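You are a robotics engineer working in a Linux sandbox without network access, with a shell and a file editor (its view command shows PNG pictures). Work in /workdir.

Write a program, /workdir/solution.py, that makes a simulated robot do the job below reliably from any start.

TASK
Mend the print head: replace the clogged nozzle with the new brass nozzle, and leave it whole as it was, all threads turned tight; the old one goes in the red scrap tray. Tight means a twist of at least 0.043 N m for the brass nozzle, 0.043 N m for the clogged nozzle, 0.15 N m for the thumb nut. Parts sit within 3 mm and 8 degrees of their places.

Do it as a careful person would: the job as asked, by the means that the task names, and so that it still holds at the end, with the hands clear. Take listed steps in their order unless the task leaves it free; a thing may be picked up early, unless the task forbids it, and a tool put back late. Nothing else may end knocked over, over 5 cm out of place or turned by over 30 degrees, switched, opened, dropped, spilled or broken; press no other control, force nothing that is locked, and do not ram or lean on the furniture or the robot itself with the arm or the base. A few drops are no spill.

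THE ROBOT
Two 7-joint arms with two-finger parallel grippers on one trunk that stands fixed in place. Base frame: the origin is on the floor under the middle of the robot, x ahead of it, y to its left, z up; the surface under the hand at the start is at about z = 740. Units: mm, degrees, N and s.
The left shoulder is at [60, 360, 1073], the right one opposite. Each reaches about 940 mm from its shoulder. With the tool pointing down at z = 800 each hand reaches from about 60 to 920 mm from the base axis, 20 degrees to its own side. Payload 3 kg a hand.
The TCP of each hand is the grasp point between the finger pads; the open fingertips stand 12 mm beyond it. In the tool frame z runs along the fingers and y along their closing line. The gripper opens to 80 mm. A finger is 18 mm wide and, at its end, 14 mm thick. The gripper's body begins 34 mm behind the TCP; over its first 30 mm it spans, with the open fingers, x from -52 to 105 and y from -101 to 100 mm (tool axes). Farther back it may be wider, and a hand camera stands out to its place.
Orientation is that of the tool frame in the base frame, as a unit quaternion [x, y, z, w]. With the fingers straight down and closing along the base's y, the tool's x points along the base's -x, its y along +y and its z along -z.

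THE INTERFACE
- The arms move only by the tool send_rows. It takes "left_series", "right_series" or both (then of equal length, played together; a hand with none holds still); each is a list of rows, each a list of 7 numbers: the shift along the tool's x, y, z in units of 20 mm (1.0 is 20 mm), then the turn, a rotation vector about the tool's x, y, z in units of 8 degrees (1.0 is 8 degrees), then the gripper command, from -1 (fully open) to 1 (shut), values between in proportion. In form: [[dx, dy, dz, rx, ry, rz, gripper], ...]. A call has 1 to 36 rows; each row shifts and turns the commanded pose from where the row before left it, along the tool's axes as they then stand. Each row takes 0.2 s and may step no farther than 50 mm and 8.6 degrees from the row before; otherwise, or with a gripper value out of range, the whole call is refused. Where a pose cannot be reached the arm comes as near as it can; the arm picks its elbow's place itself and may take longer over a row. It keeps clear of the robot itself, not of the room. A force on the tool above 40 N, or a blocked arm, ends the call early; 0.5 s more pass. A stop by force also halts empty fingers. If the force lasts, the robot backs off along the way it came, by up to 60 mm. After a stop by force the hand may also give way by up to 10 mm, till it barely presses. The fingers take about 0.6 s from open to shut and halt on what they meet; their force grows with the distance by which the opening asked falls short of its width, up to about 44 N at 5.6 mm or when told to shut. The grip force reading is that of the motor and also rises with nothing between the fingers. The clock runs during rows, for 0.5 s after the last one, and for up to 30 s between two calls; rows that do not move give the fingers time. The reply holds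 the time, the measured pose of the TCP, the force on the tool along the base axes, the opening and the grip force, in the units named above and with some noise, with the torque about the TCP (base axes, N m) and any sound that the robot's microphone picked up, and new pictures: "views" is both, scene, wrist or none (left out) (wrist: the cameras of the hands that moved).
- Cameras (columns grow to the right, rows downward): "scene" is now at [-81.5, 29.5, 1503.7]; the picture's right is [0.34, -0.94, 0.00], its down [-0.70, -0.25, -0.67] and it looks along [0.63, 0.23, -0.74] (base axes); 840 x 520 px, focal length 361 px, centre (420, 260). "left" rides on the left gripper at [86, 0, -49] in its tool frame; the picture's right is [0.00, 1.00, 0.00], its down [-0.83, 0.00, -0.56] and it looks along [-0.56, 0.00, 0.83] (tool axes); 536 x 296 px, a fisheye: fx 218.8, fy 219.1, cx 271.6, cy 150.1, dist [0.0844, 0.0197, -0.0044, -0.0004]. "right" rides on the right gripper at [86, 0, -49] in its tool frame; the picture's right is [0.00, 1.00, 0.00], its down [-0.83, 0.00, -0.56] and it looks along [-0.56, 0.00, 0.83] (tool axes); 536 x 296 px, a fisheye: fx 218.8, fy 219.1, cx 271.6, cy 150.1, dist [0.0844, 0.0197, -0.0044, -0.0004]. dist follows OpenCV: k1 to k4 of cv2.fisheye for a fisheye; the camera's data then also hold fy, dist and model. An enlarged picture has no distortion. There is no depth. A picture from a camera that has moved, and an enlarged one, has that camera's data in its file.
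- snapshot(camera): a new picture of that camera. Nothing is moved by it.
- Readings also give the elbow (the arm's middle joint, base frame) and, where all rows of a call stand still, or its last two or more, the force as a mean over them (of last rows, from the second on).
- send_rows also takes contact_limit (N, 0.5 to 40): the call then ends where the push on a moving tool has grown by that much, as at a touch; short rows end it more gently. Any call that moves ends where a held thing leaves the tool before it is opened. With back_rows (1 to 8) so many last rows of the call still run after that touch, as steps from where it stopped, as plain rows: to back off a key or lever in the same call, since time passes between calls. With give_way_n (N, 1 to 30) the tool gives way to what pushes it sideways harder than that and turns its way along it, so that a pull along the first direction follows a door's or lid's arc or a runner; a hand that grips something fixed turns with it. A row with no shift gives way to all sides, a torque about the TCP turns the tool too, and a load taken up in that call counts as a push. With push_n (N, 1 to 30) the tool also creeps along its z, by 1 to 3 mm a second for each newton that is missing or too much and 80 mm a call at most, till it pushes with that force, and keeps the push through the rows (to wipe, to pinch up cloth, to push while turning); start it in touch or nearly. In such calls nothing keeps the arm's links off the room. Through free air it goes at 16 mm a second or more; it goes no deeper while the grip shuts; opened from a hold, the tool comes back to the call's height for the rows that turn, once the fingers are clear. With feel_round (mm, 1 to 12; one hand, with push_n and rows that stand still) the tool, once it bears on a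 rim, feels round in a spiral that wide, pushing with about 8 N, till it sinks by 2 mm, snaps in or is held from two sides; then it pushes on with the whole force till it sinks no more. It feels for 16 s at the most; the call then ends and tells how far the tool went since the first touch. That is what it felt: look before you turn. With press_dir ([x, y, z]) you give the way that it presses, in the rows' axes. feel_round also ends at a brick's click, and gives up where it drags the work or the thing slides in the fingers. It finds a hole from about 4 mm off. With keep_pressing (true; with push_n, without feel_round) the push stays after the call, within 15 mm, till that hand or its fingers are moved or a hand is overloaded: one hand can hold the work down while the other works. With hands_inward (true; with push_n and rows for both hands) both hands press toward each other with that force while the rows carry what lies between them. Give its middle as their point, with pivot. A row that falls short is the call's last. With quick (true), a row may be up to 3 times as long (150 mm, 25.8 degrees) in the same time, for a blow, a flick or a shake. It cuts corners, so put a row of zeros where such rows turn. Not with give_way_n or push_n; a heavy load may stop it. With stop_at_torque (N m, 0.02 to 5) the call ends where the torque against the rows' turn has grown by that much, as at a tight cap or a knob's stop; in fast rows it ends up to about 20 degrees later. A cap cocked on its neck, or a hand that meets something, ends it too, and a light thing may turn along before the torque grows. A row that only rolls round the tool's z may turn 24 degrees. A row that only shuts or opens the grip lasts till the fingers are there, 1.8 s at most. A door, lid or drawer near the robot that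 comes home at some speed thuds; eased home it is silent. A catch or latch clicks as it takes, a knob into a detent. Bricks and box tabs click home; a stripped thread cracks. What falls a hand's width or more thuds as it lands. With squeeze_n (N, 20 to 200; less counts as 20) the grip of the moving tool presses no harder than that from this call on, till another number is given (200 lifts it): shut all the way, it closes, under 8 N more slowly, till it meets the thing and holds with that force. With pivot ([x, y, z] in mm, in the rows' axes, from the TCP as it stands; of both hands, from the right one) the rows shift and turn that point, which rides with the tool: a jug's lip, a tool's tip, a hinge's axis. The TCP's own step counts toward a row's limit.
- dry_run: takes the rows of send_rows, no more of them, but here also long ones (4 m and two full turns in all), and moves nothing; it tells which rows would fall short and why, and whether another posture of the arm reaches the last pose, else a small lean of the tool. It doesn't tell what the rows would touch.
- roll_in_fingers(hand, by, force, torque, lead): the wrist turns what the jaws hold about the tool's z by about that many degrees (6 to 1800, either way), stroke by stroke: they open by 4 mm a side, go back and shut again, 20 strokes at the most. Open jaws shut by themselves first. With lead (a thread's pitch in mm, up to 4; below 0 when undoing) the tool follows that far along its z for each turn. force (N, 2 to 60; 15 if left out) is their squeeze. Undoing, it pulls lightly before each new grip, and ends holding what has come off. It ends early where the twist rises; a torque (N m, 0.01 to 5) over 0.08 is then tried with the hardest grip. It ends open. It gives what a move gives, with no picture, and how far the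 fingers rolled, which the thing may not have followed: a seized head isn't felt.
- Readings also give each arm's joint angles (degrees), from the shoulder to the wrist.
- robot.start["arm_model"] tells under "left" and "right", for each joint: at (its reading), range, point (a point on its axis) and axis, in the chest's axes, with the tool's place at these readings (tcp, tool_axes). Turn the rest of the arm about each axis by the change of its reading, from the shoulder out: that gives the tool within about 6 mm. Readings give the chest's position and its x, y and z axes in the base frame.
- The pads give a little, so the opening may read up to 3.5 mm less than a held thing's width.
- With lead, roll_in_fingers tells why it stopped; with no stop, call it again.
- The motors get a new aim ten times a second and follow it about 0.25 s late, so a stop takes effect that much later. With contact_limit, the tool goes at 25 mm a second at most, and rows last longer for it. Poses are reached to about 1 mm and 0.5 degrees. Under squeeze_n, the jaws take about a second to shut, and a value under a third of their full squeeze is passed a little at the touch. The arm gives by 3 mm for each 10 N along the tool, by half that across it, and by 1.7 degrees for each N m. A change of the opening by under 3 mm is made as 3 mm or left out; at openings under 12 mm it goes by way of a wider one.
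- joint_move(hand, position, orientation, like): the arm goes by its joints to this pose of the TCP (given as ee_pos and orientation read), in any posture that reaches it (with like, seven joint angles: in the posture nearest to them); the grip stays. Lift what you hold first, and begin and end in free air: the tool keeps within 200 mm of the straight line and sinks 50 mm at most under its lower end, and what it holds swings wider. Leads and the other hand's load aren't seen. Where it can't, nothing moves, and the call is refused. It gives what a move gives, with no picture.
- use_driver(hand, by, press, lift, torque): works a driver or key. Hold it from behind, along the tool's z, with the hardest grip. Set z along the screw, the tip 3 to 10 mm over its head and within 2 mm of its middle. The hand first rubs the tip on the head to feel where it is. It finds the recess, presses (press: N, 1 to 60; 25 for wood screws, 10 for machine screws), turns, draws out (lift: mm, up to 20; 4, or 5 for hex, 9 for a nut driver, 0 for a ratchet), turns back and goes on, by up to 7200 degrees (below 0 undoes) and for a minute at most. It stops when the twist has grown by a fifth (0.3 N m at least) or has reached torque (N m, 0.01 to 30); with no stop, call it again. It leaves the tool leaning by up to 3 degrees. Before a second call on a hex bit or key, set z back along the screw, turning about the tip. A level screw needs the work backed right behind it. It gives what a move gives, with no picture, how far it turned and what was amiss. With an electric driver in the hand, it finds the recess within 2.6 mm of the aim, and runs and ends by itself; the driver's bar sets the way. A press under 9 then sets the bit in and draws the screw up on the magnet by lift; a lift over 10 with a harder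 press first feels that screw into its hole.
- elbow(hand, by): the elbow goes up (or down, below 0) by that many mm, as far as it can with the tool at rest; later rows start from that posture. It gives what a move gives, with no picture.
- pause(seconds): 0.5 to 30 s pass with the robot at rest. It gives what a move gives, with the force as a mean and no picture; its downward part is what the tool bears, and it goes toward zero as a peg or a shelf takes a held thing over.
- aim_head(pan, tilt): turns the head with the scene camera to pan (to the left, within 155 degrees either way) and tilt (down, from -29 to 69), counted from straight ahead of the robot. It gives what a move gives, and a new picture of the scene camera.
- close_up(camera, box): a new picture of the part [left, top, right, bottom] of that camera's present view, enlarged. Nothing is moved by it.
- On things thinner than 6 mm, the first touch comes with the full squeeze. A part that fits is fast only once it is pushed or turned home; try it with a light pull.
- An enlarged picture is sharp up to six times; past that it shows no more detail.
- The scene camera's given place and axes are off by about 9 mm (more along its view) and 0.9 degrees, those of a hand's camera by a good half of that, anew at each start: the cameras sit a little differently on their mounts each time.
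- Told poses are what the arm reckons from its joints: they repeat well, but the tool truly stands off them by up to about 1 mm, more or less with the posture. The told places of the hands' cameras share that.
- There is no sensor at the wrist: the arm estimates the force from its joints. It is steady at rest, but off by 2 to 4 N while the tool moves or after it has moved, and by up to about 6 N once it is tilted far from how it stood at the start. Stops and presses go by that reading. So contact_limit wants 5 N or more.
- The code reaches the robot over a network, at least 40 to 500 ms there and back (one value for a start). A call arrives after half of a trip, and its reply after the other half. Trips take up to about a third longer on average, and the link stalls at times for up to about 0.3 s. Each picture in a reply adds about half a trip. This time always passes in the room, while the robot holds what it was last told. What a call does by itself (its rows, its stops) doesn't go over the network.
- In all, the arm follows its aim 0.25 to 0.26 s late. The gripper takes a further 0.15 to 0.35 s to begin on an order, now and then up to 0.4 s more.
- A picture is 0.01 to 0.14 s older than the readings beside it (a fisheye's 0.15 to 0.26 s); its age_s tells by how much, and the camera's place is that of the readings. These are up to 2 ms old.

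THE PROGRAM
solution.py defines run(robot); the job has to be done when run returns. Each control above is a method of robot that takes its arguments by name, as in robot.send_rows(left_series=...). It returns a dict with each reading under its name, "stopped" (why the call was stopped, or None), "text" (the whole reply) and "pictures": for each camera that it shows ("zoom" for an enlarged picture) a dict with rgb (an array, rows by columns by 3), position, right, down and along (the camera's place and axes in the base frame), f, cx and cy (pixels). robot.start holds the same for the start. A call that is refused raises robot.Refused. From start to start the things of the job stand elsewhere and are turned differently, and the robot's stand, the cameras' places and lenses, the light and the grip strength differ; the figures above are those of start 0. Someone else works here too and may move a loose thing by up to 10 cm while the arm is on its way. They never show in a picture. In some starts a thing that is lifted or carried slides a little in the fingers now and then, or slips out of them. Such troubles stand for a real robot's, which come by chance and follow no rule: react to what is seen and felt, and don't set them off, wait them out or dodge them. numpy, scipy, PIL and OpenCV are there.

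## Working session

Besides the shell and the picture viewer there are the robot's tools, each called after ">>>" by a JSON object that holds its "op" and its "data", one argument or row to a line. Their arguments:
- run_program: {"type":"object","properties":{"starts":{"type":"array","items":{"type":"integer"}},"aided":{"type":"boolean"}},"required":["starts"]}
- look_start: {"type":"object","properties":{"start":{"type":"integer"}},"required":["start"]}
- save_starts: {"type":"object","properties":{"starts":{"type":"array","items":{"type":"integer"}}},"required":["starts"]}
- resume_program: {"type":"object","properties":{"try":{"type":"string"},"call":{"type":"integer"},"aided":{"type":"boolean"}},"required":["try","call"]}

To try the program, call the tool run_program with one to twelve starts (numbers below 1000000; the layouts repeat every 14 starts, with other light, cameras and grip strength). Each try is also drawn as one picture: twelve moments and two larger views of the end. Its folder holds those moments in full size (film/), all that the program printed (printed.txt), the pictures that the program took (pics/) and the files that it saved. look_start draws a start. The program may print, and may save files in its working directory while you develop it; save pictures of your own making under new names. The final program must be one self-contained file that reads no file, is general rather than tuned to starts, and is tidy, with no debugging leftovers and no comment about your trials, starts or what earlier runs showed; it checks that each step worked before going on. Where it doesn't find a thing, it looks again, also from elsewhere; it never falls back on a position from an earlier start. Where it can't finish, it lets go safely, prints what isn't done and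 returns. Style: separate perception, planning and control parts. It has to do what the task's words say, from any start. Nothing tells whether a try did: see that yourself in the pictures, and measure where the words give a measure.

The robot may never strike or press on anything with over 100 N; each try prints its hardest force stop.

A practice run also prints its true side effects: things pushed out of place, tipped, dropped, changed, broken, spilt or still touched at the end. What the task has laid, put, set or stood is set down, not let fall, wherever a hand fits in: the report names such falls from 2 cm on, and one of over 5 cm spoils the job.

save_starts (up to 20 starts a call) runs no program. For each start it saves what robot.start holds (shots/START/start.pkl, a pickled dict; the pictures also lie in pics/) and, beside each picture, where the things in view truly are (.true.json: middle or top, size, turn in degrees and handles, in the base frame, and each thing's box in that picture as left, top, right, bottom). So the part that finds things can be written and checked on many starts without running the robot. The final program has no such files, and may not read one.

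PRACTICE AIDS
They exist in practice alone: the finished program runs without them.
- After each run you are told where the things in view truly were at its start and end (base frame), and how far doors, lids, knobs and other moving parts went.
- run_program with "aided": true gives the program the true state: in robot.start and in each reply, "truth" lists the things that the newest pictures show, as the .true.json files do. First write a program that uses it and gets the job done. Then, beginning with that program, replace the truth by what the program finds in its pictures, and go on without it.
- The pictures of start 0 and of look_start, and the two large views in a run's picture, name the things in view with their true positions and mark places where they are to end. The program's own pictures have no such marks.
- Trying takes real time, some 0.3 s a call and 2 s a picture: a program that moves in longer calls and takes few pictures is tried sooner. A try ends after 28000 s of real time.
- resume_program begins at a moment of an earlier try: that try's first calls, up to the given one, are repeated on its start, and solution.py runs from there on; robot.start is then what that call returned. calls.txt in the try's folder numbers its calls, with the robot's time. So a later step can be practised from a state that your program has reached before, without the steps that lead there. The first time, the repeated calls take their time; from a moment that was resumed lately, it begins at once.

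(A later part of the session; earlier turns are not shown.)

```bash
cd /workdir && cat src/c_plan.py
```

```text
# ======================================================================================================================
# PLANNING: what the arms can reach, what they must keep clear of, and which poses to choose
# ======================================================================================================================

HOVER = 32.0
TIGHT = 2.0     # how much of its margin the hand may give up where nothing else will do


def pointing(position, camera_side, lean=0.0):
    """A tool pose: fingers down and the camera toward an azimuth, then the fingers swung that way by lean."""
    return shift(*position) @ turn(z=camera_side) @ turn(x=180) @ turn(y=lean)


def between(first, last, share):
    position = (1 - share) * at(first) + share * at(last)
    return put_at(first @ turn(*share * turn_of(inv(first) @ last)), position)


class Chain:
    """The kinematics of one arm. Joint angles come in rows of seven."""
    STRETCHED = 42.0    # the least bend of the elbow to work with
    SEEDS = np.array([(20, 35, 0, 95, j5, 55, j7) for j5 in (0, -100, 100) for j7 in (-150, -45, 60)], float)

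    def __init__(self, start, side):
        model, chest, tool = start["arm_model"][side], np.eye(4), np.eye(4)
        chest[:3] = np.c_[np.transpose(start["chest axes"]), start["chest position"]]
        tool[:3] = np.c_[Rotation.from_matrix(np.transpose(model["tool_axes"])).as_matrix(), model["tcp"]]
        self.zero, (self.low, self.high) = np.array(model["at"]), np.transpose(model["range"])
        self.points, self.axes = moved(chest, model["point"]), np.array(model["axis"]) @ chest[:3, :3].T
        self.tool, self.shoulder = chest @ tool, self.points[0]
        self.wrist = moved(inv(self.tool), self.points[4])
        self.roll_sign = np.sign(self.axes[6] @ self.tool[:3, 2])
        self.reach = length(self.forward(np.array([(0, 0, 0, self.STRETCHED, 0, 0, 0)]))[1][0, 4] - self.shoulder)

    def may_reach(self, pose):
        """A quick test: whether the wrist, which circles the tool's axis, can be near enough to the shoulder."""
        shoulder = moved(inv(pose), self.shoulder)
        return np.hypot(length(shoulder[:2]) - length(self.wrist[:2]), shoulder[2] - self.wrist[2]) < self.reach

    def forward(self, joints):
        """The tool's poses, and a point and the direction of each joint's axis."""
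        poses, points, axes = np.tile(np.eye(4), (len(joints), 1, 1)), [], []
        for point, axis, angles in zip(self.points, self.axes, (joints - self.zero).T):
            points.append(poses[:, :3] @ np.r_[point, 1])
            axes.append(poses[:, :3, :3] @ axis)
            step = np.tile(np.eye(4), (len(joints), 1, 1))
            step[:, :3, :3] = Rotation.from_rotvec(angles[:, None] * axis, degrees=True).as_matrix()
            step[:, :3, 3] = point - step[:, :3, :3] @ point
            poses = poses @ step
        return poses @ self.tool, np.stack(points, axis=1), np.stack(axes, axis=1)

    def solve(self, goals, joints, steps=36, margin=8):
        """Joint angles for each goal from the given ones, with the elbow up; and which goals they reach."""
        goals, joints = np.array(goals), np.array(joints, float)
        for step in range(steps):
            poses, points, axes = self.forward(joints)
            twist = Rotation.from_matrix(goals[:, :3, :3] @ poses[:, :3, :3].transpose(0, 2, 1)).as_rotvec()
            errors = np.c_[goals[:, :3, 3] - poses[:, :3, 3], 200 * twist]
            slopes = np.concatenate([np.cross(axes, poses[:, None, :3, 3] - points), 200 * axes], axis=2)
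            back = slopes @ inv(slopes.transpose(0, 2, 1) @ slopes + 100 * np.eye(6))
            pull = -joints * (0.05, 0, 0.3, 0, 0.03, 0, 0) * (step < steps - 8)
            pull -= np.einsum("nij,nkj,nk->ni", back, slopes, pull)
            change = np.degrees(np.einsum("nij,nj->ni", back, errors)) + pull
            change *= np.minimum(1, 20 / np.abs(change).max(axis=1, keepdims=True).clip(1e-9))
            joints = np.clip(joints + change, self.low + margin, self.high - margin)
        return joints, (np.linalg.norm(errors, axis=1) < 1) & (joints[:, 3] > self.STRETCHED)

    def strain(self, joints):
        """How near to its limits, to full stretch and to a straight wrist each posture is."""
        limits = ((2 * joints - self.low - self.high) / (self.high - self.low)) ** 8
        stretch, straight = np.maximum(65 - joints[:, 3], 0) / 15, np.maximum(30 - joints[:, 5], 0) / 12
        return limits.sum(axis=1) + (joints[:, 2] / 40) ** 2 + stretch ** 2 + straight ** 2 + (joints[:, 4] / 160) ** 2

    def postures(self, goals, present):
        """The best joint angles for each goal, and their cost, which is infinite where none reach it."""
        seeds = np.vstack([present, self.SEEDS])
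        joints, reached = self.solve(np.repeat(goals, len(seeds), axis=0), np.tile(seeds, (len(goals), 1)))
        costs = np.where(reached, self.strain(joints) + np.abs(joints - present).max(axis=1) / 200, np.inf)
        best = np.arange(len(goals)) * len(seeds) + costs.reshape(len(goals), -1).argmin(axis=1)
        return joints[best], costs[best]

    def roll_to_start(self, joints, way):
        """The roll about the tool's z that leaves the last joint room for a half turn that way, well within its range."""
        return self.roll_sign * ((self.low[6] + self.high[6]) / 2 - joints[6]) - 90 * way

    def links(self, joints):
        """Balls (x, y, z, radius) round the wrist and the forearm in each posture."""
        points = self.forward(joints)[1]
        forearm = [points[:, 4] + share * (points[:, 3] - points[:, 4]) for share in (0, 0.25, 0.5, 0.75, 1)]
        return np.pad(np.stack(forearm, axis=1), ((0, 0), (0, 0), (0, 1)), constant_values=80)


def balls_on(xs, ys, zs, spacing, radius):
    """Balls (x, y, z, radius) on the faces of a box."""
    spans = [np.linspace(*span, 2 + int(abs(span[1] - span[0]) / spacing)) for span in (xs, ys, zs)]
    points = box(*spans)
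    points = points[np.any((points == points.min(axis=0)) | (points == points.max(axis=0)), axis=1)]
    return np.c_[points, np.full(len(points), radius)]


HAND_BALLS = np.vstack([balls_on((-22, 22), (-101, 101), (-34, -50), 9, 6), balls_on((-32, 32), (-101, 101), (-50, -105), 12, 6),
                        balls_on((-53, -28), (-18, 18), (-50, -88), 9, 6), balls_on((28, 108), (-15, 15), (-46, -80), 10, 6),
                        [(x, y, z, 58) for z in (-130, -170, -210, -250) for x, y in ((0, 0), (25, 25), (25, -25))]])


@lru_cache(maxsize=128)
def tool_balls(opening):
    """Balls on the hand, in the tool's frame; their radii are the margins to keep."""
    levels = (((0, 14), (-6, FINGERTIP)), ((7, 20), (-18, -6)), ((12, 28), (-34, -18)))
    return np.vstack([HAND_BALLS, *(balls_on((-9, 9), side * (opening / 2 + np.array(ys)), zs, 7, 2)
                                    for side in (-1, 1) for ys, zs in levels)])


def travel_balls(opening, load, held):
    """The hand as it sweeps through the room: nothing may pass between its fingers, and it has its load."""
    between_fingers = balls_on((-9, 9), (-opening / 2, opening / 2), (FINGERTIP - 1, FINGERTIP), 7, 2)
    corners = moved(held, load.corners[::3]) if load else np.zeros((0, 3))
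    return np.vstack([tool_balls(round(opening)), between_fingers, np.c_[corners, np.full(len(corners), 4)]])


def carried(pose, balls):
    return np.c_[moved(pose, balls[:, :3]), balls[:, 3]]


class Room:
    """What is known of the table and the things on it."""

    def __init__(self, table):
        self.table = table
        self.places = {}            # the pose of each thing that is not in a hand and not lost
        self.map = None

    def seat(self, kind):
        return self.places[HEAD] @ kind.seat

    def is_on_head(self, kind):
        return kind in self.places and length(moved(inv(self.seat(kind)), moved(self.places[kind], kind.middle))[:2]) < 10 \
            and self.places[kind][2, 3] > self.table + 60

    def is_about(self, point):
        """Whether a point is on the part of the table where the job's things may be."""
        x, y, _ = moved(inv(self.places[HEAD]), point)
        return abs(x) < 480 and -430 < y < 230 and self.map.read(self.map.top, point) > 0

    def floor_at(self, point):
        """The height of what a thing rests on at a point: the table, or the tray's floor."""
        return self.table + TRAY_FLOOR * self.is_in_tray(point)

    def is_in_tray(self, point):
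        return TRAY in self.places and bool(np.all(np.abs(moved(inv(self.places[TRAY]), point)[:2]) < (56, 41)))

    def solids(self, without=()):
        return [(pose @ frame, np.array(spans, float)) for kind, pose in self.places.items() if kind not in without
                for frame, *spans in kind.solids]

    def screens(self, kind):
        """Convex pieces to leave out of pictures when looking for a thing on the table: other things, and its own seat."""
        solids = self.solids([kind] if kind is NUT else [kind, TRAY])
        if kind.seat is not None:
            solids += [(self.seat(kind) @ shift(z=kind.thread) @ frame, spans) for frame, *spans in kind.solids]
        return [moved(pose, box(*spans)) for pose, spans in solids]

    def gaps(self, balls, without=()):
        """The gap between each ball and the nearest thing."""
        gaps = np.full(len(balls), np.inf)
        for pose, spans in self.solids(without):
            outside = np.abs(moved(inv(pose), balls[:, :3]) - spans.mean(axis=1)) - np.ptp(spans, axis=1) / 2
            gaps = np.minimum(gaps, np.linalg.norm(np.maximum(outside, 0), axis=1) - balls[:, 3])
        return gaps

    def clearance(self, balls, without=()):
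        """The least gap between balls and things; below zero where they overlap, or where one sinks into the table."""
        return min(self.gaps(balls, without).min(), -1 if self.is_sunk(balls) else np.inf)

    def has_room_for(self, kind, pose):
        """Whether a thing can be at a pose without being inside another."""
        return self.gaps(np.r_[moved(pose, kind.middle), 0.6 * kind.radius][None], [kind, TRAY])[0] > 0

    def is_sunk(self, balls):
        return np.min(balls[:, 2] - balls[:, 3]) < self.table - 3

    def space(self, points):
        """How far the bare table reaches round the spot under each point."""
        balls = np.c_[points[:, :2], np.tile((self.table + 3, 0), (len(points), 1))]
        return np.minimum(self.gaps(balls), self.map.read(self.map.bare, points))


@dataclass
class Option:
    """A tool pose to go down to from straight above."""
    cost: float
    pose: np.ndarray
    opening: float
    rise: float = HOVER
    joints: np.ndarray = None
    target: np.ndarray = None       # where the held thing is to be
    margin: float = 0.0             # the clearance wanted beyond the usual one

    @property
    def hover(self):
        return shift(z=self.rise) @ self.pose


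def choose(room, chain, present, options, without=(), suits=lambda option: True):
    """The cheapest option that suits and that the arm reaches with the hand clear of things all the way down, or None."""
    def clear_ones():
        near = (option for option in sorted(options, key=lambda option: option.cost) if chain.may_reach(option.pose))
        for option in itertools.islice(near, 6000):
            balls = carried(option.pose, tool_balls(round(option.opening)))
            if all(room.clearance(balls + (0, 0, rise, 0), without) > option.margin
                   for rise in (0, option.rise, option.rise / 2)) and suits(option):
                yield option

    candidates = clear_ones()
    for _ in range(8):
        group = list(itertools.islice(candidates, 24))
        if not group:
            break
        joints, costs = chain.postures([option.pose for option in group], present)
        upper, reached = chain.solve([option.hover for option in group], joints, steps=10)
        clear = [room.clearance(links) > 0 for links in chain.links(joints)]
        costs = np.where(reached & clear, costs + [option.cost for option in group], np.inf)
        best = costs.argmin()
        if np.isfinite(costs[best]):
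            return replace(group[best], cost=costs[best], joints=upper[best])
    return None


def route(room, chain, start, present, goal, joints, balls):
    """Tool poses that lead from start to goal clear of things: up, across by the joints, and down. Or None."""
    def gap(pose):
        return room.clearance(carried(pose, balls))

    allowed = min(0, gap(start), gap(goal)) - 0.5
    for height, back in ((-np.inf, 0), *itertools.product((170, 215, 300), (0,)), (215, 120), (320, 150)):
        ends = [put_at(pose, np.r_[at(pose)[:2] - back * heading(azimuth(at(pose) - chain.shoulder))[:2],
                                   max(pose[2, 3], room.table + height)]) for pose in (start, goal)]
        (first, last), reached = chain.solve(ends, [present, joints], steps=8, margin=0)
        if not reached.all() and height > 0:
            continue
        shares = np.linspace(0, 1, 2 + int(max(np.abs(last - first).max() / 5, length(at(ends[1]) - at(ends[0])) / 22)))
        postures = first + shares[:, None] * (last - first)
        poses = chain.forward(postures)[0]
        across = [pose @ between(inv(poses[0]) @ ends[0], inv(poses[-1]) @ ends[1], share) for pose, share in zip(poses, shares)]
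        climbs = [shift(z=end[2, 3] - pose[2, 3]) @ pose for pose, end in zip((start, goal), ends)]
        legs = [between(a, b, share) for a, b in ((start, climbs[0]), (climbs[0], ends[0]), (ends[1], climbs[1]), (climbs[1], goal))
                for share in np.linspace(0, 1, 2 + int(length(at(a) - at(b)) / 15))]
        lowest = min(start[2, 3], goal[2, 3], room.table + 70) - 3
        margins = np.minimum(12, 4 * np.minimum(np.arange(len(across)), np.arange(len(across))[::-1])) - 0.5
        if (all(gap(pose) > allowed for pose in legs)
                and all(gap(pose) > margin and pose[2, 3] > lowest for margin, pose in zip(margins, across))
                and all(room.clearance(links) > -10 for links in chain.links(postures))):
            return [climbs[0], *across, climbs[1], goal]
    return None


def stands(pose):
    return angle_between(pose[:3, 2], UP) < 25


def lies(pose):
    return abs(angle_between(pose[:3, 2], UP) - 90) < 35


def above_floor(room, pose):
    """The tool pose, raised if need be so that its fingertips stay clear of what is under them."""
    lowest = moved(pose, box((-9, 9), (0,), (FINGERTIP,)))[:, 2].min()
    return shift(z=max(0.0, room.floor_at(at(pose)) + 1.6 - lowest)) @ pose


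def top_grips(room, kind, pose, leans=(0,)):
    """Grips on a thing that stands, across its axis; on the duct, across its length too."""
    sides = azimuth(pose[:3, 0]) + np.array((0, 180) if kind is DUCT else range(0, 360, 45 if kind is NUT else 15))
    height = kind.grip - kind.thread * (pose[2, 3] < room.table + 60)
    pad = moved(pose, (0, 0, height - 7) if stands(pose) else kind.middle)
    return [Option(abs(lean) / 10 + extra, above_floor(room, pointing(pad, side, lean) @ shift(z=-7)), 2 * kind.radius + play)
            for side in sides for lean in leans for play, extra in ((12, 0), (7, 3))]


def side_grips(room, kind, pose, skews, leans):
    """Grips on a thing that lies. With no skew, the jaws close across it and the camera is on the side of its top."""
    options, size = [], np.ptp(kind.corners[:, 2])
    for skew, lean in itertools.product(skews, leans):
        slant = abs((skew + 90) % 180 - 90)
        lengthwise = slant > 60
        pad = moved(pose, (0, 0, size / 2) if lengthwise else kind.middle)
        width = 2 * kind.radius + (size - 2 * kind.radius) * min(1.0, slant / 60)
        cost = abs(lean + 10) / 15 + (2 + (90 - slant) / 10 if lengthwise else slant / 10)
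        grip = above_floor(room, pointing(pad, azimuth(pose[:3, 2]) + skew, lean) @ shift(z=-4))
        options += [Option(cost + extra, grip, width + play) for play, extra in ((14, 0), (7, 1))]
    return options


def mounting_grips(room, kind, pose):
    """Grips from which the thing can go straight onto its seat."""
    if kind in (NEW_NOZZLE, OLD_NOZZLE):
        return side_grips(room, kind, pose, (0,), (-10, -5, 0, -17, -24)) if lies(pose) else []
    return top_grips(room, kind, pose) if stands(pose) else []


def any_grips(room, kind, pose):
    """All grips on a thing, also those with the thing next to one finger of the wide open hand, and the very tight ones."""
    leans = (0, 10, -10, 20, -20, 30, 40, 45, 50)
    grips = side_grips(room, kind, pose, range(0, 360, 5), leans) if lies(pose) else top_grips(room, kind, pose, leans)
    if kind in (NUT, SOCK, DUCT) and not stands(pose):
        for grip in grips:
            grip.cost += min(cost for cost, _ in attitudes(kind, inv(grip.pose) @ pose, (-20, 45)))
    wide = [Option(grip.cost + 5, grip.pose @ shift(y=side * (80 - grip.opening) / 2), 80) for grip in grips for side in (-1, 1)]
    return grips + wide + [replace(grip, cost=grip.cost + 10, margin=-TIGHT) for grip in grips]


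def sweeps(room, chain, kind, pose):
    """Strokes of the wide open hand in which the back of one finger pushes a thing out of a tight place."""
    def is_free(tool):
        return chain.may_reach(tool) and room.clearance(carried(tool, tool_balls(80)), [kind]) > -TIGHT

    def on_tip(point, side, lean):
        return above_floor(room, pointing(point * (1, 1, 0), side, lean) @ shift(z=-FINGERTIP))

    middle, corners, options = moved(pose, kind.middle), moved(pose, kind.corners), []
    for side, lean, finger, offset in itertools.product(range(0, 360, 5), (0, 3, 6, 15, 30), (-1, 1), (-8, -4, 0, 4, 8)):
        push = finger * heading(side - 90)
        in_line = np.abs((corners - middle) @ heading(side) - offset) < 12
        point = middle + offset * heading(side) + push * (np.min((corners[in_line] - middle) @ push) - 58)
        if not is_free(on_tip(point, side, lean)):
            continue
        for veer, sway in itertools.product(range(-45, 46, 15), (0, 5, 10)):
            stroke = 33 * heading(azimuth(push) + veer)
            path = [on_tip(point + share * stroke, side, lean + share * sway) for share in (0, 0.5, 1)]
            if all(map(is_free, path[1:])):
                freedom = room.gaps(np.r_[middle + stroke + 45 * UP, 0][None], [kind])[0]
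                options.append(Option(abs(veer) / 30 + abs(offset) / 8 - freedom / 5, path[0], 80, target=path[-1], margin=-TIGHT))
    return options


def attitudes(kind, held, leans=range(-25, 81, 5)):
    """(cost, attitude) for the ways to set a held thing down: a nozzle as flat as can be, the rest as upright."""
    poses = [pointing((0, 0, 0), 0, lean) @ held for lean in leans]
    tilts = [angle_between(pose[:3, 2], UP) for pose in poses]
    if kind in (NEW_NOZZLE, OLD_NOZZLE):
        return [(abs(tilt - 90) / 30 + abs(lean) / 60, pose) for tilt, lean, pose in zip(tilts, leans, poses)]
    upright = [(0.0, np.eye(4))] if tilts[np.argmin(np.abs(leans))] < 15 else []
    return upright or [(tilt / 4, pose) for tilt, pose in zip(tilts, poses)]


def seatings(room, kind, held):
    """Tool poses that bring a held thing to its seat, or to the start of its thread."""
    seat = room.seat(kind) @ shift(z=kind.thread)
    return [Option(0, seat @ turn(z=spin) @ inv(held), 2 * kind.radius + 8, kind.entry - kind.thread + 12,
                   target=seat @ turn(z=spin)) for spin in ((0,) if kind is DUCT else range(0, 360, 10))]


def resting(room, kind, pose, spot):
    """The pose moved so that the thing's middle is over the spot and its lowest point on what is under it."""
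    pose = shift(*spot - moved(pose, kind.middle)) @ pose
    return shift(z=room.floor_at(spot) - moved(pose, kind.corners)[:, 2].min()) @ pose


def placings(room, kind, held, spots):
    """Tool poses that set a held thing down at one of the (cost, spot)s; a nozzle best with its tip toward the robot."""
    options, head = [], room.places[HEAD]
    for (extra, attitude), yaw in itertools.product(attitudes(kind, held), range(0, 360, 30)):
        target = resting(room, kind, turn(z=yaw) @ attitude, at(head))
        tool = target @ inv(held)
        if room.is_sunk(carried(tool, HAND_BALLS)):
            continue
        extra += angle_between((target[:3, 2] if kind is NEW_NOZZLE else tool[:3, 0]), head[:3, 1]) / 150
        for cost, spot in spots:
            step = shift(*np.r_[spot[:2], room.floor_at(spot)] - at(head))
            options.append(Option(cost + extra, above_floor(room, step @ tool), 2 * kind.radius + 12, target=step @ target))
    return options


def tray_placings(room, kind, held):
    spots = [(np.hypot(x, y) / 25, moved(room.places[TRAY], (x, y, 0))) for x in (-24, 0, 24) for y in (-12, 0, 12)]
    return placings(room, kind, held, spots)


def table_placings(room, kind, held, shoulder):
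    """Placings on bare table, best in front of the print head and within easy reach of the given shoulder."""
    grid = box(range(-340, 341, 20), range(-160, 221, 20), (0,))
    points = moved(room.places[HEAD], grid)
    space = room.space(points)
    costs = (np.hypot(grid[:, 0], grid[:, 1] - 60) / 100 + np.maximum(0, 70 - space) / 20 + (grid[:, 1] < 0)
             + np.maximum(0, np.linalg.norm((points - shoulder)[:, :2], axis=1) - 620) / 40)
    spots = [(costs[k], points[k]) for k in np.argsort(costs) if space[k] > 40 and not room.is_in_tray(points[k])][:50]
    options = [replace(option, margin=5) for option in placings(room, kind, held, spots)]
    if kind is DUCT and options:
        space = room.space(np.vstack([moved(option.target, kind.corners[::9]) for option in options]))
        options = list(itertools.compress(options, space.reshape(len(options), -1).min(axis=1) > 14))
    return options


LOOKOUTS = (((0, 60, 285), 90), ((40, -10, 215), 0), ((-40, -10, 215), 180), ((200, 50, 230), 90), ((-200, 50, 230), 90))


def lookouts(room, chain, position, camera_side):
    """Tool poses near one of LOOKOUTS, which are places and camera sides in the print head's frame."""
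    head = room.places[HEAD]
    point = moved(head, position)
    homeward = heading(azimuth(chain.shoulder - point))
    return [Option(abs(swing) / 10 + back / 20, pointing(point + back * homeward, azimuth(head[:3, 0]) + camera_side + swing), 80, 0)
            for swing in (0, 20, -20) for back in (0, 40, 90, 150, 220)]


def parking(chain, pan):
    """A tool pose near the arm's shoulder, out of the way of the scene camera at that pan."""
    outward = np.sign(chain.shoulder[1])
    swing = outward * np.clip(1.8 * (outward * pan - 15), 0, 90)
    return pointing(chain.shoulder + 270 * heading(swing) + 27 * UP, swing + 180)


def effort(room, chain, present):
    """How hard it is for an arm to reach the nut and the nozzle from above, and the bore from the side."""
    sideways = inv(pointing((0, 0, 10.5), 0, -10)) @ NEW_NOZZLE.rests[0][0]
    tasks = [top_grips(room, kind, room.seat(kind)) for kind in (NUT, OLD_NOZZLE)] + [seatings(room, NEW_NOZZLE, sideways)]
    options = [choose(room, chain, present, task, (NUT, DUCT, SOCK, OLD_NOZZLE)) for task in tasks]
    return sum(option.cost if option else 100 for option in options)
```

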